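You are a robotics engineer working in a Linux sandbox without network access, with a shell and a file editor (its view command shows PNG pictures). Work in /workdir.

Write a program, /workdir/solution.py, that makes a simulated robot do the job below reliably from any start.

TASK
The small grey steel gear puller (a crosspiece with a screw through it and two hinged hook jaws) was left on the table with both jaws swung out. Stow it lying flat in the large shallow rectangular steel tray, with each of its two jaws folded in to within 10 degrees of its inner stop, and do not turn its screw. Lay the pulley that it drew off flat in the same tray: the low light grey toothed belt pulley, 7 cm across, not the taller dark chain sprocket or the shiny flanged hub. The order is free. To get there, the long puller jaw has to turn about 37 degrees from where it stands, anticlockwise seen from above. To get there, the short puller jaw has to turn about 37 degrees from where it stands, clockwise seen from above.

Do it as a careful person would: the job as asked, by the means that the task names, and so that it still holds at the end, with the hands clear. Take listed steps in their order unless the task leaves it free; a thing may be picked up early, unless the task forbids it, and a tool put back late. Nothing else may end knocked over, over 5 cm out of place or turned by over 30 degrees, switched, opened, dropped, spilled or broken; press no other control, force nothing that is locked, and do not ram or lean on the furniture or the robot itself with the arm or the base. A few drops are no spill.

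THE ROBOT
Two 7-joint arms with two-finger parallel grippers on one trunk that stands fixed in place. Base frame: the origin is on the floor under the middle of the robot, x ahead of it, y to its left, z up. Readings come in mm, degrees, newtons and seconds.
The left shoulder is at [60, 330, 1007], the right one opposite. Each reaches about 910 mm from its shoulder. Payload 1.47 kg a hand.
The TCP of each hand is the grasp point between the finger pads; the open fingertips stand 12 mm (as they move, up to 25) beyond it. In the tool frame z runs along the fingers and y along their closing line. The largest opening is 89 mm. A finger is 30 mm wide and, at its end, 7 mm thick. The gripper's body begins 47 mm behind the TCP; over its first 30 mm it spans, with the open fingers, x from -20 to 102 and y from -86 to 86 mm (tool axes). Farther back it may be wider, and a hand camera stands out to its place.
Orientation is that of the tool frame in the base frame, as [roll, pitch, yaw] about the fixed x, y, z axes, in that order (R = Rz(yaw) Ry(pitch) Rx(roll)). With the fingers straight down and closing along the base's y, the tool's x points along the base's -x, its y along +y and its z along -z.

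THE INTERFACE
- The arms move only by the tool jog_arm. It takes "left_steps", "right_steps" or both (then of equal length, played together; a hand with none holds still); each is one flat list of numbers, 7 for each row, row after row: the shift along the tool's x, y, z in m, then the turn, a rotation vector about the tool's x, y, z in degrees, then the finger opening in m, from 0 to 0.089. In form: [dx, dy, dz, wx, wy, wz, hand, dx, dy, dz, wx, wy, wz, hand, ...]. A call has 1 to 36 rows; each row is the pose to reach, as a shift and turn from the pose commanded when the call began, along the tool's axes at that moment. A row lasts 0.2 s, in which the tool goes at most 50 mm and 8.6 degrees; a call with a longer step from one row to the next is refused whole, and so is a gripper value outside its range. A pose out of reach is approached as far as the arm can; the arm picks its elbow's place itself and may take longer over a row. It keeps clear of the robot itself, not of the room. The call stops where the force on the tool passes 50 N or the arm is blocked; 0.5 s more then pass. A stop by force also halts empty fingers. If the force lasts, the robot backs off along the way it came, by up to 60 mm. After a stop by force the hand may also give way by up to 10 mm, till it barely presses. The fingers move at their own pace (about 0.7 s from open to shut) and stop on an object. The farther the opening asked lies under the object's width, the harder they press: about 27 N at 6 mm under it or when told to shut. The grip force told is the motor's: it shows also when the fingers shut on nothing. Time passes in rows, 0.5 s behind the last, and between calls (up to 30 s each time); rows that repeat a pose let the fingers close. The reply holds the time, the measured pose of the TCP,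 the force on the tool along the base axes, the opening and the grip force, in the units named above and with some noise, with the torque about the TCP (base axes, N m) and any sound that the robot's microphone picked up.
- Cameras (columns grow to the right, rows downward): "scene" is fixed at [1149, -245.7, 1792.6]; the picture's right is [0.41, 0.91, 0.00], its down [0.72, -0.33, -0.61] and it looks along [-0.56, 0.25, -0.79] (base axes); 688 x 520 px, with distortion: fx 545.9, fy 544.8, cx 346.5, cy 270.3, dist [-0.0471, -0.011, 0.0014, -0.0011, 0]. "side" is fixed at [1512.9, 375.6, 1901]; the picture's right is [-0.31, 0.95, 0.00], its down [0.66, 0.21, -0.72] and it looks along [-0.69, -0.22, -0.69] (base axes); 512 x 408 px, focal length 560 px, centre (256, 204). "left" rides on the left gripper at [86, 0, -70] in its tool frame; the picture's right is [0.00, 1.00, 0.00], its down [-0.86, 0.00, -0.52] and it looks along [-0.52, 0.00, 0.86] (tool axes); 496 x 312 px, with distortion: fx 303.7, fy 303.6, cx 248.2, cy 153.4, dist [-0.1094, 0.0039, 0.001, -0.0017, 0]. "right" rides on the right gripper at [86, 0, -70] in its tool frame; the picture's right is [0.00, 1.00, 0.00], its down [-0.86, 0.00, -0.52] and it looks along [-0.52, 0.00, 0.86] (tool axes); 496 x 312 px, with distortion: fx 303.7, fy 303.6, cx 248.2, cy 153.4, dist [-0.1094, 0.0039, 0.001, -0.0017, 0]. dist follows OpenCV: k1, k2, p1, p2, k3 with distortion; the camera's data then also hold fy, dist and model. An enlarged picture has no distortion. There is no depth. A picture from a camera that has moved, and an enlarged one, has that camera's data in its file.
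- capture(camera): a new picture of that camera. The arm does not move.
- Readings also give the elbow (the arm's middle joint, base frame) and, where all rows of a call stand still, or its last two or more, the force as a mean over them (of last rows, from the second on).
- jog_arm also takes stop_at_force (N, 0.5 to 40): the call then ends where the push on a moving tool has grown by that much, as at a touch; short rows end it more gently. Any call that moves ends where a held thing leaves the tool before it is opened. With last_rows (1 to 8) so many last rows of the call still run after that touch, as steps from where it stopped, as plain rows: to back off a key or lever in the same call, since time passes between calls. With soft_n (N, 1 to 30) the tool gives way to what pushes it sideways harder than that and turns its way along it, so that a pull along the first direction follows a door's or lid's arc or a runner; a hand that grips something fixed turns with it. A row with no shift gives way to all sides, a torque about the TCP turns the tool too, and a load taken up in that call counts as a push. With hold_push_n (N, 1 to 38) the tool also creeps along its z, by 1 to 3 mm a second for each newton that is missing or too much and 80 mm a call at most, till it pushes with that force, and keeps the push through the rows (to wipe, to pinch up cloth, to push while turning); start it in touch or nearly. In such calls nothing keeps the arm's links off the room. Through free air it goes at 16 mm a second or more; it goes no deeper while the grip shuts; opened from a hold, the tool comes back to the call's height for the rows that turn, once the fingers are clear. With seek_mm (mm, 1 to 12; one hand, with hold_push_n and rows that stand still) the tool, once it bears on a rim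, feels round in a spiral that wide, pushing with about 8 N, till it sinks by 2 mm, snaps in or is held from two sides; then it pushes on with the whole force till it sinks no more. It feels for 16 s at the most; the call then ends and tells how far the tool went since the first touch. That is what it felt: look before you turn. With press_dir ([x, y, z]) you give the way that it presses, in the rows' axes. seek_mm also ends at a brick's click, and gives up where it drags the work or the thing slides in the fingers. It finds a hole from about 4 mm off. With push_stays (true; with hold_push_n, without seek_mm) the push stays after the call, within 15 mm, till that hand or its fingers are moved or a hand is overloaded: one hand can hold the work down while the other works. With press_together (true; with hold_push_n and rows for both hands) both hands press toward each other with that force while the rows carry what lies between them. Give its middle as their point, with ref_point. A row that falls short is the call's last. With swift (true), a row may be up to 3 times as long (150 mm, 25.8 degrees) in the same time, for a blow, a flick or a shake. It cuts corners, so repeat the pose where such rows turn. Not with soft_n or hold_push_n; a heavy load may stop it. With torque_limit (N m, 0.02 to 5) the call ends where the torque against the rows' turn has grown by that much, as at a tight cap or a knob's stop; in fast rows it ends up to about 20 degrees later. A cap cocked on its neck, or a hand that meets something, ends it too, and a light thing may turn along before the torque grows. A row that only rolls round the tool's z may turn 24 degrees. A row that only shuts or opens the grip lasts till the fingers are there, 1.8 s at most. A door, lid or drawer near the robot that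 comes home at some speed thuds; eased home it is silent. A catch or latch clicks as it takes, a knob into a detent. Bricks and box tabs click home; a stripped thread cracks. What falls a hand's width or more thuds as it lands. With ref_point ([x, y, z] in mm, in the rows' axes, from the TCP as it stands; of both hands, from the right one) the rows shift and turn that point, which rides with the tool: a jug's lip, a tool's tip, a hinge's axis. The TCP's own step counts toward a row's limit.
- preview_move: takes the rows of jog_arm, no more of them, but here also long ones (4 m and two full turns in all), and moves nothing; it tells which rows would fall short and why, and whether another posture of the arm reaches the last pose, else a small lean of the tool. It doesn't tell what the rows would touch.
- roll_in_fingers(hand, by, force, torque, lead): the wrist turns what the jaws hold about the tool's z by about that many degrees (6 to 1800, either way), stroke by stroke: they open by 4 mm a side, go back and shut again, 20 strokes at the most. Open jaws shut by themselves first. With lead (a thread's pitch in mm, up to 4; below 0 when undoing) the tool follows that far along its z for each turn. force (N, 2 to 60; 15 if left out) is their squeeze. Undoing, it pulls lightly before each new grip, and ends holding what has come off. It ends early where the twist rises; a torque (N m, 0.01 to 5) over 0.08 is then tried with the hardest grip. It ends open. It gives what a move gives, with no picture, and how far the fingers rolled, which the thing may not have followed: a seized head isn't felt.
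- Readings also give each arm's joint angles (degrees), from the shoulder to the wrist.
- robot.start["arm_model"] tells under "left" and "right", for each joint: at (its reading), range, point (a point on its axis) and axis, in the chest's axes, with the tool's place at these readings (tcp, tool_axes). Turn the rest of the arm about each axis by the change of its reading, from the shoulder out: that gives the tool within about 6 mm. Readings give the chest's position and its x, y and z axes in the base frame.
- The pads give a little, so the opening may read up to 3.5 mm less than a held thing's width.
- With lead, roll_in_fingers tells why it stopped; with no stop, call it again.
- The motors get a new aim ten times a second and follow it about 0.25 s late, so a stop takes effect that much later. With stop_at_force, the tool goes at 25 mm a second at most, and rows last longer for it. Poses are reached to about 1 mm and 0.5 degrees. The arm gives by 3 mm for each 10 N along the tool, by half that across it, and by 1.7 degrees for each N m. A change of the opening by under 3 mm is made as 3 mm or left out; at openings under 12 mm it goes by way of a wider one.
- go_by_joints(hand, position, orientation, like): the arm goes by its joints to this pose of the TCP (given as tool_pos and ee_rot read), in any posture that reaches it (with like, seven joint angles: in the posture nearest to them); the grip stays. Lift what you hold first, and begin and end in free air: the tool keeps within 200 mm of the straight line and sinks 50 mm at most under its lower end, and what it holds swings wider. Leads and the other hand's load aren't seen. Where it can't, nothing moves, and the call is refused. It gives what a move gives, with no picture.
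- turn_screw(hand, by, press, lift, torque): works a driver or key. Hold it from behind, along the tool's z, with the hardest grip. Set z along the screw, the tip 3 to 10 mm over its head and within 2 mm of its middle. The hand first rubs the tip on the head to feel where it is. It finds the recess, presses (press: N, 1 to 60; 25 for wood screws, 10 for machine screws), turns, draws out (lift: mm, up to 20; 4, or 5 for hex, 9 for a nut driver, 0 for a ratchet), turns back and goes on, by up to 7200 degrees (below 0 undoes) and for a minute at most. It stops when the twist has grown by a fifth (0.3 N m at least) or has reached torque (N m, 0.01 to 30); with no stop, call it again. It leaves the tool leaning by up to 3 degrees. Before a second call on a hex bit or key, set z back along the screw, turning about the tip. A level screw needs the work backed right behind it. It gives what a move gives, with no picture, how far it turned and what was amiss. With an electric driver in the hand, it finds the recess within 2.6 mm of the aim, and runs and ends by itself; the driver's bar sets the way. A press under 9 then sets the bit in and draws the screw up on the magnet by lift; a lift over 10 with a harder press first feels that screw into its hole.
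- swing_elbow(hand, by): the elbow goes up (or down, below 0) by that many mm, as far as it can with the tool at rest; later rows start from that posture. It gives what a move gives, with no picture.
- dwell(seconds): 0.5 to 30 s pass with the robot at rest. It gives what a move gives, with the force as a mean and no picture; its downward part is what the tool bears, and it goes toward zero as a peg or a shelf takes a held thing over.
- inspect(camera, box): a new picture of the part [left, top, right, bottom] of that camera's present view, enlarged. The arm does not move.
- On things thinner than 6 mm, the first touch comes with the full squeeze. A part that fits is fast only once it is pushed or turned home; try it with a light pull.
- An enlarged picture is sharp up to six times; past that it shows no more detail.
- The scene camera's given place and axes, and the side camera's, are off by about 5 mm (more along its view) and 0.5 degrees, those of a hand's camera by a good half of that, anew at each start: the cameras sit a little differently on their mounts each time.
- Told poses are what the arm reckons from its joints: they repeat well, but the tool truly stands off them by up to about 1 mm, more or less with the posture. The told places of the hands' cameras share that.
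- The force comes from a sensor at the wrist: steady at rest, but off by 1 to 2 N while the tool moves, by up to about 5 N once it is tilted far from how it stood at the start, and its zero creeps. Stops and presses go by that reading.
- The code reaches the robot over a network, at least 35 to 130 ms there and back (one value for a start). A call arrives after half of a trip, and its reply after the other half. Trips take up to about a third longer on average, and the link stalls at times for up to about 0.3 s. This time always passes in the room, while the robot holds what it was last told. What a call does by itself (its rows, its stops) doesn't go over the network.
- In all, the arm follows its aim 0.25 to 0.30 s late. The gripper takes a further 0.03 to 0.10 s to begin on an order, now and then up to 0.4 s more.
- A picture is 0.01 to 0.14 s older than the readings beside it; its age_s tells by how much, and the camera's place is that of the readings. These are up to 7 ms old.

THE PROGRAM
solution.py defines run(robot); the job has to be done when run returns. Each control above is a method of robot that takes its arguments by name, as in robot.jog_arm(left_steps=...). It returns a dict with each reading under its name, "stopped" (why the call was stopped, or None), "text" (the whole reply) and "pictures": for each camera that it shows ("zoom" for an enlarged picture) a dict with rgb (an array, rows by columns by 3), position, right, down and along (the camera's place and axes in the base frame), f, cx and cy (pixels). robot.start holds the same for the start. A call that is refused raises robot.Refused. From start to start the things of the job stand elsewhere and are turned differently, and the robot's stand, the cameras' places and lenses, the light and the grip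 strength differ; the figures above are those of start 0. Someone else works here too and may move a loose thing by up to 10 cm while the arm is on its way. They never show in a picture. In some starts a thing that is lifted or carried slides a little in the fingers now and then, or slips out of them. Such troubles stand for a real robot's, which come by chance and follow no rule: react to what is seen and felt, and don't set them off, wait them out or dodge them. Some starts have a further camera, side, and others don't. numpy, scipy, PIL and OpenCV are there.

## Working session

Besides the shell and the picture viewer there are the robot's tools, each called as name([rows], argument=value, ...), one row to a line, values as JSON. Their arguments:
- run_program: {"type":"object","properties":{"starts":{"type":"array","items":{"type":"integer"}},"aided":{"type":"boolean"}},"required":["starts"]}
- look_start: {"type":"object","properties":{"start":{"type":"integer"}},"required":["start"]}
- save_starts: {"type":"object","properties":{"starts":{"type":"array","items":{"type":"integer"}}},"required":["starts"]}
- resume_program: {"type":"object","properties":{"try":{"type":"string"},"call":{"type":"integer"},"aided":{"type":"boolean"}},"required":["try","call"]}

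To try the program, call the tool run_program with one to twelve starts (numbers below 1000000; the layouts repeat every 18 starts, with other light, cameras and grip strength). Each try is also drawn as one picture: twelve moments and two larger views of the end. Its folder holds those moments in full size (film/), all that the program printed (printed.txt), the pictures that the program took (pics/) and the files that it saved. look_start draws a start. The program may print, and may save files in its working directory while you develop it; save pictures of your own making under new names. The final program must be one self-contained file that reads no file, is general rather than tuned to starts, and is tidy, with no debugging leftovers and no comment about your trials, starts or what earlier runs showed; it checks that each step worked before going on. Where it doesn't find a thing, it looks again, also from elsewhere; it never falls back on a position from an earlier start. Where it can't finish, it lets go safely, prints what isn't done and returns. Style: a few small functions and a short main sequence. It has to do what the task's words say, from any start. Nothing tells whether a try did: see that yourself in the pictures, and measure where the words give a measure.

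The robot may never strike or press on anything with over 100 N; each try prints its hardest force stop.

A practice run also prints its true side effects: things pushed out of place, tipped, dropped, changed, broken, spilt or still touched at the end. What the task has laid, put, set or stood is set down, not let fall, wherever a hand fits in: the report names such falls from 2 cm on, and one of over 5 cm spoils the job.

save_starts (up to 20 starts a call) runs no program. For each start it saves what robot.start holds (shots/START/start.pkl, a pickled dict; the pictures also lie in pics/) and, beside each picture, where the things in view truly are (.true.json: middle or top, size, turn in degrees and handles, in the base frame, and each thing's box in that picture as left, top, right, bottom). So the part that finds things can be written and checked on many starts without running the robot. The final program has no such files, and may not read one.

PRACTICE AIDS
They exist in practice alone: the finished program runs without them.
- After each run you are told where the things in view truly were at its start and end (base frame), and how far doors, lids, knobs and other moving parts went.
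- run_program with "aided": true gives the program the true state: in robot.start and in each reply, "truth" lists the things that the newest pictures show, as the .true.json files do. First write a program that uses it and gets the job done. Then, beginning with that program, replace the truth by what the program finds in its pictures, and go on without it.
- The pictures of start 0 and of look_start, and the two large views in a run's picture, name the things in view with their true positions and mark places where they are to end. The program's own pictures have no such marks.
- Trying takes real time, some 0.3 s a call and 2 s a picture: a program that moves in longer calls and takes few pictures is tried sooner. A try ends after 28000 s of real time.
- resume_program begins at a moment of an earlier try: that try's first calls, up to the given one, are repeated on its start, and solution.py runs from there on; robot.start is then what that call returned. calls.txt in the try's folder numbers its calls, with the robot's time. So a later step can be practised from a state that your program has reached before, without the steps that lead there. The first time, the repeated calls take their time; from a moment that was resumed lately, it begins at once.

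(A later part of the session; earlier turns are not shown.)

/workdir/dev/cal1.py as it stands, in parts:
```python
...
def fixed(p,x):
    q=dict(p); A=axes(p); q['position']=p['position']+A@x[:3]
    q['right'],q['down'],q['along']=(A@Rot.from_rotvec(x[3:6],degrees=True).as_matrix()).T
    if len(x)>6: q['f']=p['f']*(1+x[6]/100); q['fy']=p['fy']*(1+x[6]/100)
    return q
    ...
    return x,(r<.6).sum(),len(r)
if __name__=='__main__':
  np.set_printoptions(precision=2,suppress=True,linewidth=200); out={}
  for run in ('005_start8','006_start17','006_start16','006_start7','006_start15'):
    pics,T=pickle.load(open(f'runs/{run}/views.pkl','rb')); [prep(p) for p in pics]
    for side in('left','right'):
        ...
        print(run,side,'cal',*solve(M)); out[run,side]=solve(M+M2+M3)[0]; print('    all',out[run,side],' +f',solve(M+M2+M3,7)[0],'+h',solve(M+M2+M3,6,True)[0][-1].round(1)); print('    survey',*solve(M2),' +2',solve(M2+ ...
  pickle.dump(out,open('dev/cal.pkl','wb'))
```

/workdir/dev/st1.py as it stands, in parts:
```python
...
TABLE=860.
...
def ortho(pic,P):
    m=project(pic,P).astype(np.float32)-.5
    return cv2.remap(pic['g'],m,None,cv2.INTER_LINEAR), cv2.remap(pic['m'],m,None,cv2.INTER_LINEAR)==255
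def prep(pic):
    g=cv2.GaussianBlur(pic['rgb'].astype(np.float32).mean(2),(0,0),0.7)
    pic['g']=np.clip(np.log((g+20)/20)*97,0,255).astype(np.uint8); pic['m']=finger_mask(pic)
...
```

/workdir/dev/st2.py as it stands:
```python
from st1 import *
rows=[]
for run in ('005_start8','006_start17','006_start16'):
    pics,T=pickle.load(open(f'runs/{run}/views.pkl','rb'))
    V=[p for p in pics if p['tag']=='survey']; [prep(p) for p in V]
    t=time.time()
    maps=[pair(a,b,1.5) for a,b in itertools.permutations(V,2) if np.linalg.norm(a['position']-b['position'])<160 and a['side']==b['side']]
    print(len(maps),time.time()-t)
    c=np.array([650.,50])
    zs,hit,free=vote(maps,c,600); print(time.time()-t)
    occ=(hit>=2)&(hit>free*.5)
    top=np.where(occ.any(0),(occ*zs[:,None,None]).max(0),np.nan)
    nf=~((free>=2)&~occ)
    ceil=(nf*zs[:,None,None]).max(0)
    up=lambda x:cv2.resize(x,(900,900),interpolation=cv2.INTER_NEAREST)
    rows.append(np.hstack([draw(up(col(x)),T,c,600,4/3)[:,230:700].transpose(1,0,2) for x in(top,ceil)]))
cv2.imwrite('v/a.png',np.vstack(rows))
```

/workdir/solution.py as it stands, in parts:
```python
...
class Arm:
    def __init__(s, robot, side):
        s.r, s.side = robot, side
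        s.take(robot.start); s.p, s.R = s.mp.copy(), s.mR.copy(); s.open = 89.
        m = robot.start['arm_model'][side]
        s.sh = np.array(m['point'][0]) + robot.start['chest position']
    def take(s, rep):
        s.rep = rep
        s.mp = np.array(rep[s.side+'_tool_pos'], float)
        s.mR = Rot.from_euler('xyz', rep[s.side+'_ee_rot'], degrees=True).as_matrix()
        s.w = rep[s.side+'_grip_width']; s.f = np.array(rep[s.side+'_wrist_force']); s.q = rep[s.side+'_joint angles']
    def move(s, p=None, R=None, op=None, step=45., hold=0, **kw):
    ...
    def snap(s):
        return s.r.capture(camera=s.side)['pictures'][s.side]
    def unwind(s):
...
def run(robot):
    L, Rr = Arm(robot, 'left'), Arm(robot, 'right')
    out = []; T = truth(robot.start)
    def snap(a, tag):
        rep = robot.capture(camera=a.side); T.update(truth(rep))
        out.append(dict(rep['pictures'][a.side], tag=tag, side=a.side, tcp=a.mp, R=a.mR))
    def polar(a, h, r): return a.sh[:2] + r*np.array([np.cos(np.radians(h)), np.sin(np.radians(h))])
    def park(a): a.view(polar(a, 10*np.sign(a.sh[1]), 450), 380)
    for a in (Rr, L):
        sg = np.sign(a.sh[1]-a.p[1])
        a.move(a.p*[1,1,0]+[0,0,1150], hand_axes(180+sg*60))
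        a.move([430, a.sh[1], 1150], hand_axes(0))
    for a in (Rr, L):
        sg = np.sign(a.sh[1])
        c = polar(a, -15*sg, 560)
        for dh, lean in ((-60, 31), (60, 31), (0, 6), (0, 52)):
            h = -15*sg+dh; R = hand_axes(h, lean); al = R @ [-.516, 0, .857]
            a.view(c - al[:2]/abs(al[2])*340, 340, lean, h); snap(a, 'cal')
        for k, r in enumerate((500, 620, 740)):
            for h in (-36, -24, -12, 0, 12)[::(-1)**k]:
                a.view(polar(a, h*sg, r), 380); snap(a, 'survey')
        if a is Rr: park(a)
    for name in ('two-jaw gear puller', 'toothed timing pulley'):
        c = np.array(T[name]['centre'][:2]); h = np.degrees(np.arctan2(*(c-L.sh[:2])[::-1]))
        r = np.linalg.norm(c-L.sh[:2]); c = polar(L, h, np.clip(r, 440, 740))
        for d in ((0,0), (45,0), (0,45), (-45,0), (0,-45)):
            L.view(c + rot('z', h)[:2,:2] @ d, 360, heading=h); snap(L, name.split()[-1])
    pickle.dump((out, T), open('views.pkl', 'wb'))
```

```bash
cd /workdir
cat > dev/det1.py <<'E'
from cal1 import *
from scipy import fft, ndimage
from scipy.optimize import minimize
def edge(corners,z,dark=0.,step=1.5):
    """rows (point, outward normal, height, dark); corners anticlockwise"""
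    c=np.array([complex(*p) for p in corners]); out=[]
    for a,b in zip(c,c[1:]):
        n=max(1,round(abs(b-a)/step))
        out+=[(a+(b-a)*(k+.5)/n,-1j*(b-a)/abs(b-a),z,dark) for k in range(n)]
    return np.array(out)
def ring(c,r,z,dark=0.,step=1.5):
    n=np.exp(1j*np.linspace(0,2*np.pi,int(2*np.pi*r/step),endpoint=False))
    return np.array([(complex(*c)+r*k,k,z,dark) for k in n])
PULLEY=np.vstack([ring((0,0),35.5,25),ring((0,0),17,25,.6,1.2)])
BODY=np.vstack([edge([(5.3,-22),(5,-37),(18,-37),(18,36),(7.7,37),(7,23)],15),
  edge([(5.8,21.8),(-16.8,21.2),(-17.7,-19.2),(-3.5,-19.4)],14,.6),edge([(-3.5,-21.2),(5,-21)],10,.6),
  edge([(-19,3),(-60,3)],8,.6),edge([(-60,-3.4),(-19,-3.4)],8,.6),edge([(-62,6.5),(-76.5,6.5),(-76.5,-7),(-62,-7)],8,.6),
  ring((10.4,-32),4.5,16),ring((11.7,30.6),4.5,16),ring((10,5.2),4.3,20,.6),
  edge([(5.3,-19),(6,0)],15,.6),edge([(6.3,10),(6.8,21)],15,.6),edge([(-16.5,15),(-5.3,15),(-5.8,4),(-16.5,4)],16,.6)])
TRAY=np.vstack([edge(e,18,0,3) for e in ([(110,-135),(110,135)],[(95,150),(-95,150)],[(-110,135),(-110,-135)],[(-95,-150),(95,-150)])])
def field(pic,o,shape,cell,z,sigma=1.):
    P=np.stack([*np.meshgrid(o.real+cell*np.arange(shape[1]),o.imag+cell*np.arange(shape[0])),np.full(shape,TABLE+z)],-1)
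    g,m=ortho(pic,P)
    d=P-pic['position']; m&=(d@pic['along'])>.6*np.linalg.norm(d,axis=-1)
    g=cv2.GaussianBlur(g.astype(np.float32),(0,0),sigma)
    G=(cv2.Sobel(g,-1,1,0)+1j*cv2.Sobel(g,-1,0,1))/8
    m=cv2.erode(m.astype(np.uint8),np.ones((7,7)))
    return (G/np.hypot(abs(G),EPS)*m).astype(np.complex64),m
EPS=2.
def search(pics,model,yaws,cell,n=3):
    cs=np.array([complex(*p['position'][:2]) for p in pics]); o=complex(cs.real.min(),cs.imag.min())-300-300j
    shape=tuple(fft.next_fast_len(int((np.ptp(v)+600)/cell)) for v in(cs.imag,cs.real))
    A=np.zeros((2,)+shape,np.complex64); W=np.full(shape,.5,np.float32)
    for p in pics:
        G,m=field(p,o,shape,cell,model[:,2].real.mean(),.7); A+=[G,G*G]; W+=m
    F=fft.fft2(A/W); best=np.full(shape,-1.); arg=np.zeros(shape)
    for yaw in yaws:
        t=np.exp(1j*np.radians(yaw)); p,N,s=model[:,0]*t/cell,model[:,1]*t,model[:,3].real
        K=np.zeros_like(A); ij=(np.rint(p.imag).astype(int),np.rint(p.real).astype(int))
        np.add.at(K[0],ij,s*N); np.add.at(K[1],ij,(1-s)*N*N)
        sc=fft.ifft2((F*fft.fft2(K).conj()).sum(0)).real/len(model)
        arg[sc>best]=yaw; best=np.maximum(best,sc)
    out=[]
    for k in range(n):
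        i,j=np.unravel_index(best.argmax(),shape); out.append((best[i,j],o.real+j*cell,o.imag+i*cell,arg[i,j])); cv2.circle(best,(int(j),int(i)),int(30/cell),-1,-1)
    return np.array(out)
def refine(pics,model,pose,cell=.5,half=110):
    o=complex(*pose[:2])-half*(1+1j); n=int(2*half/cell); z0=model[:,2].real.mean()
    Fs=[field(p,o,(n,n),cell,z0) for p in pics]
    def score(x):
        t=np.exp(1j*np.radians(x[2])); tot=w=0; N=model[:,1]*t; s=model[:,3].real
        for p,(G,m) in zip(pics,Fs):
            c=complex(*p['position'][:2]); H=p['position'][2]-TABLE
            q=(c+(model[:,0]*t+complex(*x[:2])-c)*(H-z0)/(H-model[:,2].real-x[3])-o)/cell
            g=ndimage.map_coordinates(G,[q.imag,q.real],order=1)*N.conj()
            tot+=(s*g+(1-s)*g*g).real.sum(); w+=ndimage.map_coordinates(m,[q.imag,q.real],order=0).sum()
        return tot/max(w,len(model))
    x0=np.array([*pose,0.]); r=minimize(lambda x:-score(x),x0,method='Nelder-Mead',options=dict(initial_simplex=np.vstack([x0,x0+np.eye(4)*1.5]),xatol=.05,fatol=1e-4))
    return -r.fun,r.x
if __name__=='__main__':
  np.set_printoptions(precision=2,suppress=True,linewidth=200); cal=pickle.load(open('dev/cal.pkl','rb'))
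  for run in ('005_start8','006_start17','006_start16','006_start7','006_start15'):
    pics,T=pickle.load(open(f'runs/{run}/views.pkl','rb')); [prep(p) for p in pics]
    pics=[fixed(p,cal[run,p['side']]) for p in pics]
    S=[p for p in pics if p['tag']=='survey']; print(run)
    for name,model,yaws,cell in(('toothed timing pulley',PULLEY,[0],1.5),('two-jaw gear puller',BODY,range(-180,180,3),1.5),('stainless drip tray',TRAY,np.arange(-90,90,1.5),3)):
        t=time.time(); r=search(S,model,yaws,cell); print('  ',name[-6:],T[name]['centre'][:2],T[name]['yaw'],r[0],r[1:,0],round(time.time()-t,1),end=' ')
        V=[p for p in pics if p['tag']==name[-6:]]
        print(*(refine(V,model,r[0,1:]) if V else ''))
E
python3 dev/det1.py
```

```text
005_start8
   pulley [713.0, 228.0] 0.0 [  0.66 713.95 228.64   0.  ] [0.39 0.33] 2.3 0.7830084788042511 [713.13 227.78   3.47  -3.19]
   puller [667.0, 116.0] -56.0 [  0.47 665.95 116.14 -57.  ] [0.37 0.35] 4.6 0.6748298441973881 [666.4  116.18 -55.76   1.03]
   p tray [590.0, -285.0] -90.0 [   0.78  589.45 -281.36  -90.  ] [0.45 0.45] 0.9 
006_start17
   pulley [816.0, 399.0] -155.0 [  0.75 816.11 398.22   0.  ] [0.37 0.33] 2.1 0.8430442528951728 [815.08 398.09   2.78  -1.48]
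   puller [765.0, 122.0] -92.0 [  0.49 765.11 120.72 -90.  ] [0.37 0.33] 4.6 0.6882362719515484 [763.8  121.07 -91.78   1.29]
   p tray [556.0, -348.0] -79.0 [   0.74  556.61 -348.78  -78.  ] [0.48 0.47] 1.0 
006_start16
   pulley [583.0, 460.0] -160.0 [  0.7  584.56 459.82   0.  ] [0.38 0.3 ] 2.3 0.8473441855419658 [583.64 459.59   0.4   -2.21]
   puller [717.0, 168.0] -40.0 [  0.46 718.06 167.32 -39.  ] [0.36 0.34] 4.8 0.6505053868983864 [717.58 167.23 -40.2   -0.41]
   p tray [560.0, -269.0] -78.0 [   0.77  563.56 -269.18  -78.  ] [0.5  0.49] 1.0 
006_start7
   pulley [371.0, 441.0] -31.0 [  0.41 372.14 441.84   0.  ] [0.33 0.27] 2.2 0.7529692132492909 [371.89 441.29  -0.01   1.48]
   puller [452.0, 537.0] 18.0 [  0.34 556.64 531.84 -45.  ] [0.33 0.32] 4.8 0.3288097397205216 [559.15 531.95 -44.19   2.2 ]
   p tray [801.0, 279.0] 53.0 [  0.71 802.64 284.34  52.5 ] [0.43 0.41] 1.0 
006_start15
   pulley [705.0, 205.0] 35.0 [  0.74 703.88 204.51   0.  ] [0.38 0.29] 2.3 0.7125176961085877 [704.89 204.74   2.41  -2.96]
   puller [479.0, 193.0] -19.0 [  0.52 477.38 194.01 -18.  ] [0.35 0.33] 4.8 0.6255078189700245 [478.52 192.96 -19.31   0.59]
   p tray [552.0, -223.0] 88.0 [   0.78  552.38 -221.49   88.5 ] [0.5  0.49] 1.0 
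```

```bash
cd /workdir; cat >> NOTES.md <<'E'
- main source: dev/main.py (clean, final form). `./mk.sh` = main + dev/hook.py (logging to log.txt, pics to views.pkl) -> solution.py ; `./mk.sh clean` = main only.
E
cat > dev/main.py <<'E'
"""Stow the gear puller, with its jaws folded in, and the toothed pulley in the steel tray.

The hand cameras survey the bench from above. Stereo gives a height map of what stands on it, and
the three things of the job are found by their outlines. A thing that no single arm can both take
and bring to the tray is passed on by way of a free spot of the bench.

Lengths are in mm and angles in degrees. Places on the bench are complex numbers x + iy in the base
frame, and heights are counted from the bench top.
"""
from collections import namedtuple
from itertools import product

import cv2
import numpy as np
from scipy import fft, ndimage
from scipy.optimize import least_squares, minimize
from scipy.spatial.transform import Rotation

BENCH_TOP = 860.0
TRAY_FLOOR = 4.0
OPEN = 89.0
CAMERA = np.array([86.0, 0.0, -70.0])   # in the tool frame
CAMERA_LEAN = 31.0                      # the lean of the hand at which its camera looks straight down
WRIST_BACK, WRIST_OFFSET = 247.0, 76.0  # the wrist's centre, behind the TCP and off the tool's axis
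ARM_LENGTH = 641.0                      # from shoulder to wrist, a little short of stretched
JAW_STOP, JAW_SPLAYED, JAW_WIDEST = -4.0, 35.0, 45.0
MAP_CORNER, MAP_SHAPE, MAP_CELL = complex(-100, -1100), (1100, 640), 2.0
MAP_LEVELS = np.arange(0.0, 172.0, 4.0)
LEAST_OBSTACLE = 12.0                   # lower bumps of the height map can't be told from noise


class Trouble(Exception):
    """A step did not work out."""


# ---------------------------------------------------------------- geometry

def turn(degrees):
    return np.exp(1j * np.radians(degrees))


def wrap(degrees):
    return (degrees + 180) % 360 - 180


def rot(axis, degrees):
    return Rotation.from_euler(axis, degrees, degrees=True).as_matrix()


def xyz(place, height):
    return np.stack(np.broadcast_arrays(np.real(place), np.imag(place), BENCH_TOP + height), -1)


def flat(point):
    return point[..., 0] + 1j * point[..., 1]


def lattice(xs, ys):
    return np.asarray(xs)[None, :] + 1j * np.asarray(ys)[:, None]


def edge(corners, height, dark=0.0, step=1.5):
    """Outline rows (place, outward normal, height, dark) along corners that run anticlockwise.

    dark, from 0 to 1, tells how surely the inside is the darker side."""
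    corners = [complex(*corner) for corner in corners]
    rows = []
    for a, b in zip(corners, corners[1:]):
        count = max(1, round(abs(b - a) / step))
        rows += [(a + (b - a) * k / count, -1j * (b - a) / abs(b - a), height, dark) for k in range(count)]
    return np.array(rows)


def ring(centre, radius, height, dark=0.0, step=1.5):
    normals = turn(np.linspace(0, 360, int(2 * np.pi * radius / step), endpoint=False))
    return np.array([(centre + radius * normal, normal, height, dark) for normal in normals])


def rectangle(x0, x1, y0, y1):
    return [(x0, y0), (x1, y0), (x1, y1), (x0, y1), (x0, y0)]


# ---------------------------------------------------------------- the hand

def hand_axes(heading, lean=0.0, roll=0.0):
    """Tool axes with the camera on the side of heading and the fingers pointing that way by lean."""
    return rot('z', heading) @ np.diag([1.0, -1.0, -1.0]) @ rot('x', roll) @ rot('y', lean)


def fingertip(opening):
    """How far the fingertips stand beyond the TCP; their links swing them forward as they shut."""
    return np.sqrt(55.0 ** 2 - (opening / 2 - 9) ** 2) - 30


def hand_points(opening):
    """Points on the fingers, knuckles, body, camera and wrist, in the tool frame."""
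    y, z = opening / 2, fingertip(opening)
    finger = [(16, y, y + 7, z), (8, y + 7, y + 14, z - 8), (16, y, y + 7, z - 20), (8, y + 7, y + 14, z - 25),
              (15, y, y + 19, z - 42), (8, y + 19, y + 33, z - 56), (8, y + 33, y + 46, z - 74)]
    slabs = [(-x, x, side * y0, side * y1, level) for x, y0, y1, level in finger for side in (-1, 1)]
    slabs += [(-25, 25, -52, 52, -47), (-28, 28, -52, 52, -75), (-31, 31, -52, 52, -100), (-34, 34, -50, 50, -125),
              (-38, 38, -48, 48, -150), (-56, -32, -16, 16, -80), (-56, -32, -16, 16, -118),
              (76, 110, -13, 13, -65), (36, 110, -13, 13, -95)]
    rows = np.vstack([edge(rectangle(*slab[:4]), slab[4], step=9) for slab in slabs] + [ring(0, 130, -195, step=20)])
    return np.column_stack([rows[:, 0].real, rows[:, 0].imag, rows[:, 2].real])


Grip = namedtuple('Grip', 'heading lean roll place height opening')  # in the frame of the thing


def make_grip(heading, lean, roll, tips, width, opening, gap=3.0):
    """The grip whose fingertips, shut to width, have their middle at tips and end gap above the ground."""
    axes = hand_axes(heading, lean, roll)
    ahead = axes[:, 2] * fingertip(width)
    lowest_corner = ahead[2] - 15 * abs(axes[2, 0]) - (opening / 2 + 7) * abs(axes[2, 1])
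    return Grip(heading, lean, roll, tips - flat(ahead), gap - lowest_corner, opening)


# ---------------------------------------------------------------- the things of the job

class Thing:
    """What is known of a thing: its shape in its own frame, and where it was last seen."""
    is_round = False
    cell = 1.5
    view_height = 300.0

    def __init__(self):
        self.place, self.yaw, self.base = None, 0.0, 0.0

    def border(self):
        return edge(self.footprint, 0, step=8)[:, 0]

    def on_bench(self, own):
        return self.place + own * turn(self.yaw)


class Tray(Thing):
    name, height, cell, view_height, least_score = 'tray', 20.0, 3.0, 380.0, 0.55
    yaws = np.arange(-90, 90, 1.5)
    footprint = rectangle(-110, 110, -150, 150)
    floor = rectangle(-97, 97, -137, 137)
    outline = np.vstack([edge(side, 18, step=3) for side in ([(109, -135), (109, 135)], [(95, 149), (-95, 149)],
                                                             [(-109, 135), (-109, -135)], [(-95, -149), (95, -149)])])

    def holds(self, places):
        own = (places - self.place) / turn(self.yaw)
        return (abs(own.real) < 100) & (abs(own.imag) < 140)


class Pulley(Thing):
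    name, height, width, is_round, least_score = 'pulley', 26.0, 71.0, True, 0.55
    yaws = [0.0]
    footprint = [(corner.real, corner.imag) for corner in 36 * turn(np.arange(0, 361, 20))]
    outline = np.vstack([ring(0, 35.5, 23), ring(0, 17, 24, 0.6, 1.2)])
    grips = [make_grip(0, lean, 0, 16 * np.sin(np.radians(lean)), 71, 83) for lean in (-20, -10, 0, 8, 15, 22, 30, 38)]


class Puller(Thing):
    """Its x runs along the screw towards the jaws. It is gripped by the block behind its crosspiece."""
    name, height, width, least_score = 'puller', 20.0, 41.0, 0.5
    yaws = np.arange(-180, 180, 3.0)
    footprint = [(-77, -12), (-18, -22), (5, -37), (60, -47), (69, 35), (7, 37), (-17, 22), (-77, 12), (-77, -12)]
    outline = np.vstack([
        edge([(5.3, -22), (5, -37), (18, -37), (18, 36), (7.7, 37), (7, 23)], 15),            # crosspiece
        edge([(5.3, -19), (6, 0)], 15, 0.6), edge([(6.3, 10), (6.8, 21)], 15, 0.6),
        ring(10.4 - 32j, 4.5, 16), ring(11.7 + 30.6j, 4.5, 16), ring(10 + 5.2j, 4.3, 20, 0.6),
        edge([(5.8, 21.8), (-16.8, 21.2), (-17.7, -19.2), (-3.5, -19.4)], 14, 0.6),           # block
        edge([(-3.5, -21.2), (5, -21)], 10, 0.6),
        edge([(-16.5, 15), (-5.3, 15), (-5.8, 4), (-16.5, 4)], 16, 0.6),
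        edge([(-19, 3), (-60, 3)], 8, 0.6), edge([(-60, -3.4), (-19, -3.4)], 8, 0.6),         # screw
        edge([(-62, 6.5), (-76.5, 6.5), (-76.5, -7), (-62, -7)], 8, 0.6)])
    # Pivot, sense of opening, and outline when splayed, of the long jaw and of the short one.
    jaw_shapes = [(10.4 - 32j, -1, edge([(24.5, -40), (48, -44), (59.5, -46.3), (62, -42), (51, -41), (50, -37),
                                         (27, -27)], 10, 0.6)),
                  (11.7 + 30.6j, 1, edge([(29, 21), (38, 23), (57, 29.5), (68.6, 30), (66, 35.2), (30, 35.3),
                                          (22, 34)], 10, 0.6))]
    grips = [make_grip(heading, sense * lean, roll, -12.5 - 0.25 * lean + 1j, 41, 56, 2.5)
             for (heading, sense), lean, roll in product([(0, -1), (180, 1)], (0, 10, 20), (0, -5, 5, -10, 10, -16, 16))]

    def __init__(self):
        super().__init__()
        self.jaws = [JAW_SPLAYED, JAW_SPLAYED]

    def jaw_outline(self, index, angle):
        pivot, sense, rows = self.jaw_shapes[index]
        swing = turn(sense * (angle - JAW_SPLAYED))
        return np.column_stack([pivot + (rows[:, 0] - pivot) * swing, rows[:, 1] * swing, rows[:, 2:]])

    def is_folded(self):
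        return max(self.jaws) < JAW_STOP + 6.5


FOLD_GRIPS = [make_grip(heading, 0, 0, 57 - 5j, OPEN, OPEN, 2.0) for heading in (-5, 175)]


# ---------------------------------------------------------------- pictures

class View:
    """A picture of a hand camera. mount is the camera's correction, which all its pictures share."""

    def __init__(self, picture, arm):
        grey = cv2.GaussianBlur(picture['rgb'].astype(np.float32).mean(2), (0, 0), 0.7)
        self.grey = np.clip(97 * np.log1p(grey / 20), 0, 255).astype(np.uint8)
        self.picture, self.mount = picture, arm.mount
        self.told_axes = np.array([picture['right'], picture['down'], picture['along']]).T
        self.clear = np.full(grey.shape, 255, np.uint8)
        for part in arm.parts_in_view():
            cv2.fillConvexPoly(self.clear, cv2.convexHull(self.pixels(part).astype(np.int32)), 0)

    def pose(self, mount=None):
        mount = self.mount if mount is None else mount
        return (self.picture['position'] + self.told_axes @ mount[:3],
                self.told_axes @ Rotation.from_rotvec(mount[3:], degrees=True).as_matrix())

    @property
    def place(self):
        return flat(self.pose()[0])

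    @property
    def height(self):
        return self.pose()[0][2] - BENCH_TOP

    def rays(self, points):
        position, axes = self.pose()
        return (points - position) @ axes

    def on_bench(self, rays, mount):
        position, axes = self.pose(mount)
        rays = rays @ axes.T
        return flat(position + rays * (BENCH_TOP - position[2]) / rays[:, 2:])

    def pixels(self, points):
        lens, rays = self.picture, self.rays(points)
        x, y = (np.clip(rays[..., k] / np.maximum(rays[..., 2], 1), -1.15, 1.15) for k in (0, 1))
        k1, k2, p1, p2, k3 = lens.get('dist', np.zeros(5))
        r2 = x * x + y * y
        gain = 1 + r2 * (k1 + r2 * (k2 + r2 * k3))
        u = lens['cx'] + lens['f'] * (x * gain + 2 * p1 * x * y + p2 * (r2 + 2 * x * x))
        v = lens['cy'] + lens.get('fy', lens['f']) * (y * gain + p1 * (r2 + 2 * y * y) + 2 * p2 * x * y)
        return np.stack([u, v], -1).astype(np.float32) - 0.5

    def plan(self, places, height):
        """The picture laid onto a level grid of places, and where that grid is in sight."""
        pixels = self.pixels(xyz(places, height))
        return (cv2.remap(self.grey, pixels, None, cv2.INTER_LINEAR),
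                cv2.remap(self.clear, pixels, None, cv2.INTER_LINEAR) == 255)

    def slopes(self, places, height, blur):
        """Directions towards the brighter side on such a grid: of length 1 at clear edges, else shorter."""
        grey, seen = self.plan(places, height)
        grey = cv2.GaussianBlur(grey.astype(np.float32), (0, 0), blur)
        slope = (cv2.Sobel(grey, -1, 1, 0) + 1j * cv2.Sobel(grey, -1, 0, 1)) / 8
        seen = cv2.erode(seen.astype(np.uint8), np.ones((7, 7)))
        return (slope / np.hypot(abs(slope), 2) * seen).astype(np.complex64), seen


def common_marks(a, b):
    """The rays, in each of two views, to marks on the bench top that both show."""
    places = (a.place + b.place) / 2 + lattice(np.arange(-260, 260), np.arange(-260, 260))
    (grey_a, seen_a), (grey_b, seen_b) = a.plan(places, 0), b.plan(places, 0)
    fine = [np.clip(128 + 2 * (grey - cv2.GaussianBlur(grey.astype(np.float32), (0, 0), 6)), 0, 255).astype(np.uint8)
            for grey in (grey_a, grey_b)]
    both = cv2.erode((seen_a & seen_b).astype(np.uint8), np.ones((41, 41)), borderValue=0)
    marks = cv2.goodFeaturesToTrack(fine[0], 120, 0.002, 12, mask=both, blockSize=9)
    pairs = []
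    if marks is not None:
        found, good, _ = cv2.calcOpticalFlowPyrLK(*fine, marks, None, winSize=(19, 19), maxLevel=1)
        near = (good[:, 0] > 0) & (np.linalg.norm(found - marks, axis=2)[:, 0] < 12)
        for pair in np.hstack([marks, found])[near]:
            patches = [cv2.getRectSubPix(grey, (19, 19), spot.tolist()) for grey, spot in zip(fine, pair)]
            if cv2.matchTemplate(*patches, cv2.TM_CCOEFF_NORMED)[0, 0] > 0.8:
                pairs.append(places[0, 0] + flat(pair))
    pairs = xyz(np.reshape(pairs, (-1, 2)), 0)
    return a.rays(pairs[:, 0]), b.rays(pairs[:, 1])


def fit_mount(marks):
    """The shift and turn of a camera on its mount that make all views agree on the bench's marks."""
    def misfit(mount):
        gaps = np.concatenate([a.on_bench(rays_a, mount) - b.on_bench(rays_b, mount) for a, b, rays_a, rays_b in marks])
        return np.concatenate([gaps.real, gaps.imag, np.tile(mount / [100, 100, 100, 10, 10, 10], 10)])

    mount = np.zeros(6)
    if sum(len(rays) for _, _, rays, _ in marks) >= 60:
        for scale, loss in ((2.0, 'cauchy'), (0.8, 'arctan'), (0.4, 'arctan')):
            mount = least_squares(misfit, mount, loss=loss, f_scale=scale).x
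    return mount


def stereo(a, b, cell=1.5):
    """Heights at which the rays of view a, to a grid of places on the bench top, meet something."""
    base, top = abs(b.place - a.place), MAP_LEVELS[-1]
    least = -int(base / 4 / cell)
    count = 16 * int((base * top / (a.height - top) / cell - least) / 16 + 1)
    half = int(280 / cell)
    step = cell * (b.place - a.place) / base
    places = a.place + step * lattice(np.arange(-half - count - least, half - least), np.arange(-half, half))
    (grey_a, seen_a), (grey_b, seen_b) = a.plan(places, 0), b.plan(places, 0)
    matcher = cv2.StereoSGBM_create(least, count, 5, P1=100, P2=800, disp12MaxDiff=1, preFilterCap=31,
                                    uniquenessRatio=8, speckleWindowSize=60, speckleRange=1,
                                    mode=cv2.STEREO_SGBM_MODE_HH4)
    shift = matcher.compute(grey_a, grey_b).astype(np.float32) / 16
    rows, columns = np.indices(shift.shape)
    valid = (shift >= least) & seen_a & seen_b[rows, np.clip(columns - shift, 0, columns.max()).astype(int)]
    heights = a.height * shift * cell / (base + shift * cell)
    return np.where(valid, heights, np.nan).astype(np.float32), places[0, 0], step


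def search(views, thing, count):
    """The likeliest poses (place, yaw) of a thing anywhere in these views."""
    spots = np.array([view.place for view in views])
    rows, columns = (fft.next_fast_len(int((np.ptp(part) + 700) / thing.cell)) for part in (spots.imag, spots.real))
    places = complex(spots.real.min() - 350, spots.imag.min() - 350) + thing.cell * lattice(range(columns), range(rows))
    points, normals, heights, dark = thing.outline.T
    mosaic, cover = np.zeros((2, rows, columns), np.complex64), np.full(places.shape, 0.5, np.float32)
    for view in views:
        slope, seen = view.slopes(places, heights.real.mean(), 0.7)
        mosaic += [slope, slope * slope]
        cover += seen
    spectrum = fft.fft2(mosaic / cover)
    best, best_yaw = np.full(places.shape, -1.0), np.zeros(places.shape)
    for yaw in thing.yaws:
        cells, facing = np.round(points * turn(yaw) / thing.cell), normals * turn(yaw)
        pattern = np.zeros_like(mosaic)
        for layer, weights in zip(pattern, (dark * facing, (1 - dark) * facing ** 2)):
            np.add.at(layer, (cells.imag.astype(int), cells.real.astype(int)), weights)
        score = fft.ifft2((spectrum * fft.fft2(pattern).conj()).sum(0)).real / len(points)
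        best_yaw[score > best] = yaw
        best = np.maximum(best, score)
    poses = []
    for _ in range(count):
        peak = np.unravel_index(best.argmax(), best.shape)
        poses.append((places[peak], best_yaw[peak]))
        best[abs(places - places[peak]) < 25] = -1
    return poses


def outline_scorer(views, thing, near):
    """A function that tells, from 0 to 1, how well an outline laid near that place fits the views."""
    cell, level = thing.cell / 3, thing.outline[:, 2].real.mean()
    steps = np.arange(-1, 1, cell / (abs(thing.outline[:, 0]).max() + 30)) * (abs(thing.outline[:, 0]).max() + 30)
    places = near + lattice(steps, steps)
    fields = [(view.place, view.height, *view.slopes(places, level, 1.0)) for view in views]

    def score(outline, place, yaw, base):
        points, normals, heights, dark = outline.T
        total = in_sight = 0
        for eye, eye_height, slope, seen in fields:
            cast = eye + (place + points * turn(yaw) - eye) * (eye_height - level) / (eye_height - heights.real - base)
            cells = (cast - places[0, 0]) / cell
            across = ndimage.map_coordinates(slope, [cells.imag, cells.real], order=1) / (normals * turn(yaw))
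            total += (dark * across + (1 - dark) * across ** 2).real.sum()
            in_sight += np.count_nonzero(ndimage.map_coordinates(seen, [cells.imag, cells.real], order=0))
        return total / max(in_sight, len(outline) * min(0.8, 0.15 * len(views) ** 2))
    return score


Sighting = namedtuple('Sighting', 'score place yaw base')


def refine(views, thing, place, yaw):
    """Fit a thing's outline closely, from a rough pose. Two views or more also give the height of its base."""
    score = outline_scorer(views, thing, place)

    def pose(x):
        return place + complex(x[0], x[1]), yaw + x[2] * (not thing.is_round), thing.base + x[3] * (len(views) > 1)

    fit = minimize(lambda x: -score(thing.outline, *pose(x)), np.zeros(4), method='Nelder-Mead',
                   options={'initial_simplex': 1.5 * np.eye(5, 4, -1), 'xatol': 0.05, 'fatol': 1e-4, 'maxfev': 300})
    return Sighting(-fit.fun, *pose(fit.x))


def sightings(views, thing, count):
    """The best fits of a thing in these views, best first."""
    fits = []
    for place, yaw in search(views, thing, count):
        nearest = sorted(views, key=lambda view: abs(view.place - place))[:4]
        fits.append(refine(nearest, thing, place, yaw))
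    return sorted(fits, key=lambda fit: -fit.score)


def measure_jaws(views, puller):
    score = outline_scorer(views, puller, puller.place)
    angles = np.arange(JAW_STOP - 2, JAW_WIDEST + 2, 0.5)
    return [max(angles, key=lambda angle: score(puller.jaw_outline(index, angle), puller.place, puller.yaw, puller.base))
            for index in (0, 1)]


# ---------------------------------------------------------------- the arms

class Arm:
    def __init__(self, robot, side):
        self.robot, self.side = robot, side
        model = robot.start['arm_model'][side]
        self.shoulder = np.add(model['point'][0], robot.start['chest position'])
        self.outward = np.sign(self.shoulder[1])
        self.mount, self.marks = np.zeros(6), []
        self.opening, self.load = OPEN, None
        self.read(robot.start)
        # Count the heading from the middle of the last joint's range, so that no turn crosses its ends.
        rough = self.bearing(flat(self.position)) + model['at'][6] * model['axis'][6][2]
        heading = rough + wrap(np.angle(flat(self.axes[:, 0]), deg=True) - rough)
        self.angles = np.array([heading, 0.0, 0.0])

    def read(self, reply):
        self.position = np.array(reply[self.side + '_tool_pos'], float)
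        self.axes = Rotation.from_euler('xyz', reply[self.side + '_ee_rot'], degrees=True).as_matrix()
        self.width = reply[self.side + '_grip_width']

    def bearing(self, place):
        return np.angle(place - flat(self.shoulder), deg=True)

    def stretch(self, position, axes):
        """The least distance from shoulder to wrist with the tool at this pose."""
        to_wrist = position - WRIST_BACK * axes[:, 2] - self.shoulder
        along = to_wrist @ axes[:, 2]
        return np.hypot(along, np.sqrt(np.maximum((to_wrist ** 2).sum(-1) - along ** 2, 0)) - WRIST_OFFSET)

    def within_reach(self, position, axes):
        """These tool axes, leant away from the shoulder as far as it takes to reach the position."""
        hinge = xyz(-1j * turn(self.bearing(flat(position))), -BENCH_TOP)
        nudge = Rotation.from_rotvec(0.5 * hinge, degrees=True).as_matrix()
        for _ in range(70):
            if self.stretch(position, axes) <= ARM_LENGTH:
                break
            axes = nudge @ axes
        return axes

    def row(self, position, axes, opening):
        shift = self.axes.T @ (position - self.position) / 1000
        return [*shift, *Rotation.from_matrix(self.axes.T @ axes).as_rotvec(degrees=True), opening / 1000]

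    def play(self, rows, **options):
        """Run rows; tell whether they were stopped."""
        reply = self.robot.jog_arm(**{self.side + '_steps': [float(x) for row in rows for x in row]}, **options)
        self.read(reply)
        return bool(reply['stopped'])

    def path(self, position, angles, stride):
        """Poses, one for each row, along the straight way from the present pose."""
        shares = np.linspace(0, 1, 240)[:, None]
        points = self.position + shares * (position - self.position)
        wanted = self.angles + shares * (angles - self.angles)
        turns = Rotation.from_matrix([self.within_reach(p, hand_axes(*a)) for p, a in zip(points, wanted)])
        offset = (Rotation.from_matrix(self.axes) * turns[0].inv()).as_rotvec()
        turns = Rotation.from_rotvec((1 - shares) * offset) * turns
        effort = np.cumsum(np.maximum(np.linalg.norm(np.diff(points, axis=0), axis=1) / stride,
                                      np.degrees((turns[1:] * turns[:-1].inv()).magnitude()) / 7))
        picks = 1 + np.searchsorted(effort, np.arange(0.5, effort[-1] - 0.1, 0.9))
        return [(points[k], turns[k].as_matrix(), wanted[k]) for k in (*picks.tolist(), len(points) - 1)]

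    def move(self, position, angles=None, touch=None):
        """Go straight to a pose. With touch, stop at that force and tell whether it came to that."""
        angles = self.angles.copy() if angles is None else np.array(angles, float)
        bearing = self.bearing(flat(position))
        angles[0] = bearing + wrap(angles[0] - bearing)
        path = self.path(position, angles, 5 if touch else 30 if self.load else 45)
        for first in range(0, len(path), 20):
            part = path[first:first + 20]
            stopped = self.play([self.row(p, axes, self.opening) for p, axes, _ in part + part[-1:]],
                                **({'stop_at_force': touch} if touch else {}))
            self.angles = min(part, key=lambda pose: np.linalg.norm(pose[0] - self.position)
                              + 100 * np.linalg.norm(pose[1] - self.axes))[2]
            if self.load and self.width < self.load.width - 10:
                lost, self.load = self.load, None
                lost.place = flat(self.position)
                raise Trouble(f'the {lost.name} slipped out of the fingers')
            if stopped and touch:
                return True
            if stopped or np.linalg.norm(self.position - part[-1][0]) > 8:
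                raise Trouble(f'the {self.side} hand was held up on its way')
        return False

    def set_fingers(self, opening):
        self.opening = opening
        self.play([self.row(self.position, self.axes, opening)] * 4)

    def parts_in_view(self):
        """Corners of what hides the bench from the hand's own camera: the fingers and their load."""
        y, z = self.width / 2, fingertip(self.width)
        profile = [(y - 4, z + 4), (y + 11, z + 4), (y - 4, z - 44), (y + 20, z - 32), (y + 28, z - 52)]
        parts = [[(x, side * across, along) for x in (-19, 19) for across, along in profile] for side in (-1, 1)]
        if self.load:
            ahead = 40 if self.load.is_round else 85
            parts.append(list(product((-80, ahead), (-45, 45), (z - 25, z + 5))))
        return [self.position + np.array(part) @ self.axes.T for part in parts]

    def snap(self):
        return View(self.robot.capture(camera=self.side)['pictures'][self.side], self)

    def viewpoint(self, place, height, lean=CAMERA_LEAN, swivel=0.0):
        """The pose of the tool that puts its camera over a place."""
        angles = (self.bearing(place) + swivel, lean, 0.0)
        return xyz(place, height) - hand_axes(*angles) @ CAMERA, angles

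    def rest_pose(self):
        return xyz(flat(self.shoulder) + 280, 300), (0.0, 0.0, 0.0)


# ---------------------------------------------------------------- the height map

def map_cells(places):
    cells = (places - MAP_CORNER) / MAP_CELL + 0.5 + 0.5j
    return (np.clip(cells.imag.astype(int), 0, MAP_SHAPE[0] - 1), np.clip(cells.real.astype(int), 0, MAP_SHAPE[1] - 1))


def map_patch(corners, margin=0):
    """The cells of the map inside a polygon or within a margin of it."""
    polygon = np.column_stack(map_cells(np.array(corners))[::-1]).astype(np.int32)
    patch = cv2.fillPoly(np.zeros(MAP_SHAPE, np.uint8), [polygon], 1)
    return cv2.polylines(patch, [polygon], True, 1, 1 + int(2 * margin / MAP_CELL)) > 0


class HeightMap:
    """Votes of stereo pairs on where there is a surface and where there is air."""

    def __init__(self):
        self.surface, self.air = np.zeros((2, len(MAP_LEVELS), *MAP_SHAPE), np.uint8)

    def add(self, a, b):
        heights, corner, step = stereo(a, b)
        (top, bottom), (left, right) = map_cells(a.place + np.array([-330 - 330j, 330 + 330j]))
        first = MAP_CORNER + MAP_CELL * complex(left, top)
        for k, level in enumerate(MAP_LEVELS):
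            spread = a.height / (a.height - level)
            gain, shift = MAP_CELL * spread / step, (a.place + (first - a.place) * spread - corner) / step
            warp = np.array([[gain.real, -gain.imag, shift.real], [gain.imag, gain.real, shift.imag]])
            met = cv2.warpAffine(heights, warp, (int(right - left), int(bottom - top)), borderValue=np.nan,
                                 flags=cv2.WARP_INVERSE_MAP | cv2.INTER_NEAREST)
            self.surface[k, top:bottom, left:right] += abs(met - level) <= 4
            self.air[k, top:bottom, left:right] += met < level - 4

    def solid(self, k):
        solid = (self.surface[k] >= 2) & (self.surface[k] > self.air[k] // 2)
        _, labels, stats, _ = cv2.connectedComponentsWithStats(solid.astype(np.uint8))
        return solid & (stats[labels, cv2.CC_STAT_AREA] >= 20)

    def heights(self):
        heights = np.zeros(MAP_SHAPE, np.float32)
        for k, level in enumerate(MAP_LEVELS):
            heights[self.solid(k)] = level
        return heights

    def bench(self):
        """The bench top: the hull of the stretches in which a surface was seen at its height."""
        level = cv2.blur((self.solid(0) | self.solid(1)).astype(np.float32), (21, 21)) > 0.7
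        bench = np.zeros(MAP_SHAPE, np.uint8)
        if level.any():
            cv2.fillConvexPoly(bench, cv2.convexHull(cv2.findNonZero(level.astype(np.uint8))), 1)
        return bench > 0


class Room:
    """The level distance to the nearest obstacle, from any point over the bench."""

    def __init__(self, heights):
        self.gaps = np.array([np.minimum(MAP_CELL * cv2.distanceTransform(
            (heights < max(level, LEAST_OBSTACLE)).astype(np.uint8), cv2.DIST_L2, 5), 255).astype(np.uint8)
            for level in (*MAP_LEVELS, np.inf)])

    def gap(self, places, heights=0.0):
        levels = np.clip(np.asarray(heights) / 4 - 0.5, 0, len(MAP_LEVELS)).astype(int)
        return self.gaps[(levels, *map_cells(places))].astype(float)


# ---------------------------------------------------------------- looking around

class Workplace:
    """The arms and all that they have seen."""

    def __init__(self, robot):
        self.arms = [Arm(robot, 'right'), Arm(robot, 'left')]
        self.tray, self.puller, self.pulley = self.things = Tray(), Puller(), Pulley()
        self.clutter, self.bench = np.zeros(MAP_SHAPE, np.float32), np.zeros(MAP_SHAPE, bool)

    def heights(self, without=None):
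        """The clutter as surveyed, with the things of the job where they were last seen."""
        heights = self.clutter.copy()
        for thing in self.things:
            if thing is not without and thing.place is not None:
                patch = map_patch(thing.on_bench(thing.border()))
                if thing is self.tray:
                    patch &= ~map_patch(thing.on_bench(flat(np.array(thing.floor))))
                heights[patch] = np.maximum(heights[patch], thing.base + thing.height + 2)
        return heights

    def travel(self, arm, position, angles):
        """Bring a hand to a pose: up, across above all that is in the way, and down."""
        way = map_patch([flat(arm.position), flat(position)], 125)
        level = max(arm.position[2], position[2], BENCH_TOP + self.heights(arm.load)[way].max() + 55)
        if level > arm.position[2] + 5:
            arm.move(np.append(arm.position[:2], level))
        arm.move(np.append(position[:2], level), angles)
        if level > position[2] + 1:
            arm.move(position)

    def rest(self, but=None):
        for arm in self.arms:
            if arm is not but and np.linalg.norm(arm.position - arm.rest_pose()[0]) > 15:
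                self.travel(arm, *arm.rest_pose())


def sweep(work, arm, heights):
    """Take pictures on a fan around an arm's shoulder, outward as far as the bench goes, and map them."""
    work.rest(but=arm)
    views, rings = [], [(470, 22), (600, CAMERA_LEAN), (730, CAMERA_LEAN)]
    for fan in ([-26, -13, 0], [12], [24], [36], [48], [60]):
        stations = []
        for angle in fan:
            stations += [(flat(arm.shoulder) + radius * turn(arm.outward * angle), lean, 0) for radius, lean in rings]
            rings.reverse()
        if views:
            bench = heights.bench()
            stations = [station for station in stations if bench[map_cells(station[0])]]
        else:
            stations[3:3] = [(flat(arm.shoulder) + radius * turn(-20 * arm.outward), CAMERA_LEAN, swivel)
                             for radius, swivel in ((640, 55), (550, -55))]
        pairs = []
        for place, lean, swivel in stations:
            work.travel(arm, *arm.viewpoint(place, 380, lean, swivel))
            view = arm.snap()
            pairs += [(view, other) for other in views if 80 < abs(view.place - other.place) < 170]
            views.append(view)
        if not pairs:
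            break
        arm.marks += [(a, b, *common_marks(a, b)) for a, b in pairs]
        arm.mount[:] = fit_mount(arm.marks)
        for a, b in pairs:
            heights.add(a, b)
            heights.add(b, a)
    return views


def look_for(work, thing, near):
    """Look at a place from two sides with the nearer hand; tell whether the thing is there or close by."""
    arm = min(work.arms, key=lambda arm: (arm.load is None, abs(near - flat(arm.shoulder))))
    work.rest(but=arm)
    distance, outward = abs(near - flat(arm.shoulder)), turn(arm.bearing(near))
    radius = np.clip(distance - 20, 460, 770)
    lean = CAMERA_LEAN + np.clip(np.degrees(np.arctan2(distance - 20 - radius, thing.view_height)), -30, 20)
    views = []
    for aside in (-45j, 45j):
        work.travel(arm, *arm.viewpoint(flat(arm.shoulder) + (radius + aside) * outward, thing.view_height, lean))
        views.append(arm.snap())
    best = sightings(views, thing, 3)[0]
    if best.score < thing.least_score:
        return False
    thing.place, thing.yaw, thing.base = best[1:]
    if thing is work.puller:
        thing.jaws = measure_jaws(views, thing)
    in_tray = thing is not work.tray and work.tray.place is not None and work.tray.holds(thing.place)
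    ground = TRAY_FLOOR if in_tray else 0.0
    if thing is work.tray or thing.base < ground + 7:
        thing.base = ground
    return True


def survey(work):
    """Map the bench afresh and find the things of the job on it."""
    heights = HeightMap()
    views = [view for arm in work.arms for view in sweep(work, arm, heights)]
    work.clutter, work.bench = heights.heights(), heights.bench()
    for thing in work.things:
        thing.place = None
        for fit in sightings(views, thing, 6)[:3]:
            if look_for(work, thing, fit.place):
                for border in (fit.place + thing.border() * turn(fit.yaw), thing.on_bench(thing.border())):
                    work.clutter[map_patch(border, 12) & (work.clutter <= thing.base + thing.height + 10)] = 0
                    if thing is work.tray:
                        work.clutter[map_patch(border, 4)] = 0
                break


# ---------------------------------------------------------------- planning

Plan = namedtuple('Plan', 'cost arm grip yaw spot spot_yaw to_tray')
YAWS = np.arange(-180.0, 180.0, 10.0)


def squeeze_cost(gap):
    return np.where(gap < 2, np.inf, 60 / np.clip(gap, 2, 30))


def grip_pose(grip, place, yaw, base):
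    return xyz(place + grip.place * turn(yaw), base + grip.height), (yaw + grip.heading, grip.lean, grip.roll)


def grip_costs(arm, room, grip, places, yaws, base):
    """How awkward a grip is on a thing at each yaw (rows) and place (columns); infinite where it can't be."""
    points = hand_points(grip.opening) @ hand_axes(grip.heading, grip.lean, grip.roll).T
    costs = np.full((len(yaws), len(places)), np.inf)
    for row, yaw in zip(costs, yaws):
        positions, angles = grip_pose(grip, places, yaw, base)
        stretch = arm.stretch(positions + [0, 0, 15], hand_axes(*angles))
        twist = abs(wrap(angles[0] - arm.bearing(flat(positions))))
        able = (stretch < ARM_LENGTH) & (stretch > 200) & (twist < 150)
        gaps = room.gap(flat(positions[able])[:, None] + flat(points) * turn(yaw), base + grip.height + points[:, 2])
        row[able] = squeeze_cost(gaps.min(1)) + 0.15 * np.maximum(stretch[able] - 620, 0) + (twist[able] / 110) ** 2
    return costs + 0.08 * abs(grip.lean) + 0.6 * abs(grip.roll)


def lying_costs(room, thing, places):
    """How tight it is for a thing to lie at each yaw and place."""
    points = np.concatenate([thing.border(), thing.border() / 2, [0]])
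    return np.array([2 * squeeze_cost(room.gap(places[:, None] + points * turn(yaw)).min(1) - 4) for yaw in YAWS])


def tray_spots(work, room, thing, arm):
    """Places in the tray and the cost of the thing's lying there: the puller towards one end, the pulley the other."""
    tray = work.tray
    places = tray.on_bench(lattice(np.arange(-60, 61, 10), np.arange(-100, 101, 10)).ravel())
    ends = sorted(tray.on_bench(np.array([-100j, 100j])), key=lambda end: abs(end - flat(arm.shoulder)))
    costs = lying_costs(room, thing, places) + 0.03 * abs(places - ends[thing is work.pulley])
    if thing is work.puller:
        costs += np.min([grip_costs(arm, room, grip, places, YAWS, TRAY_FLOOR) for grip in FOLD_GRIPS], 0)
    return places, costs


def bench_spots(work, room, thing):
    """Free places of the bench top between the arms, and the cost of the thing's lying there."""
    places = lattice(np.arange(250, 900, 12), np.arange(-450, 450, 12)).ravel()
    inland = MAP_CELL * cv2.distanceTransform(work.bench.astype(np.uint8), cv2.DIST_L2, 5)[map_cells(places)]
    shared = np.all([abs(places - flat(arm.shoulder)) < 830 for arm in work.arms], 0)
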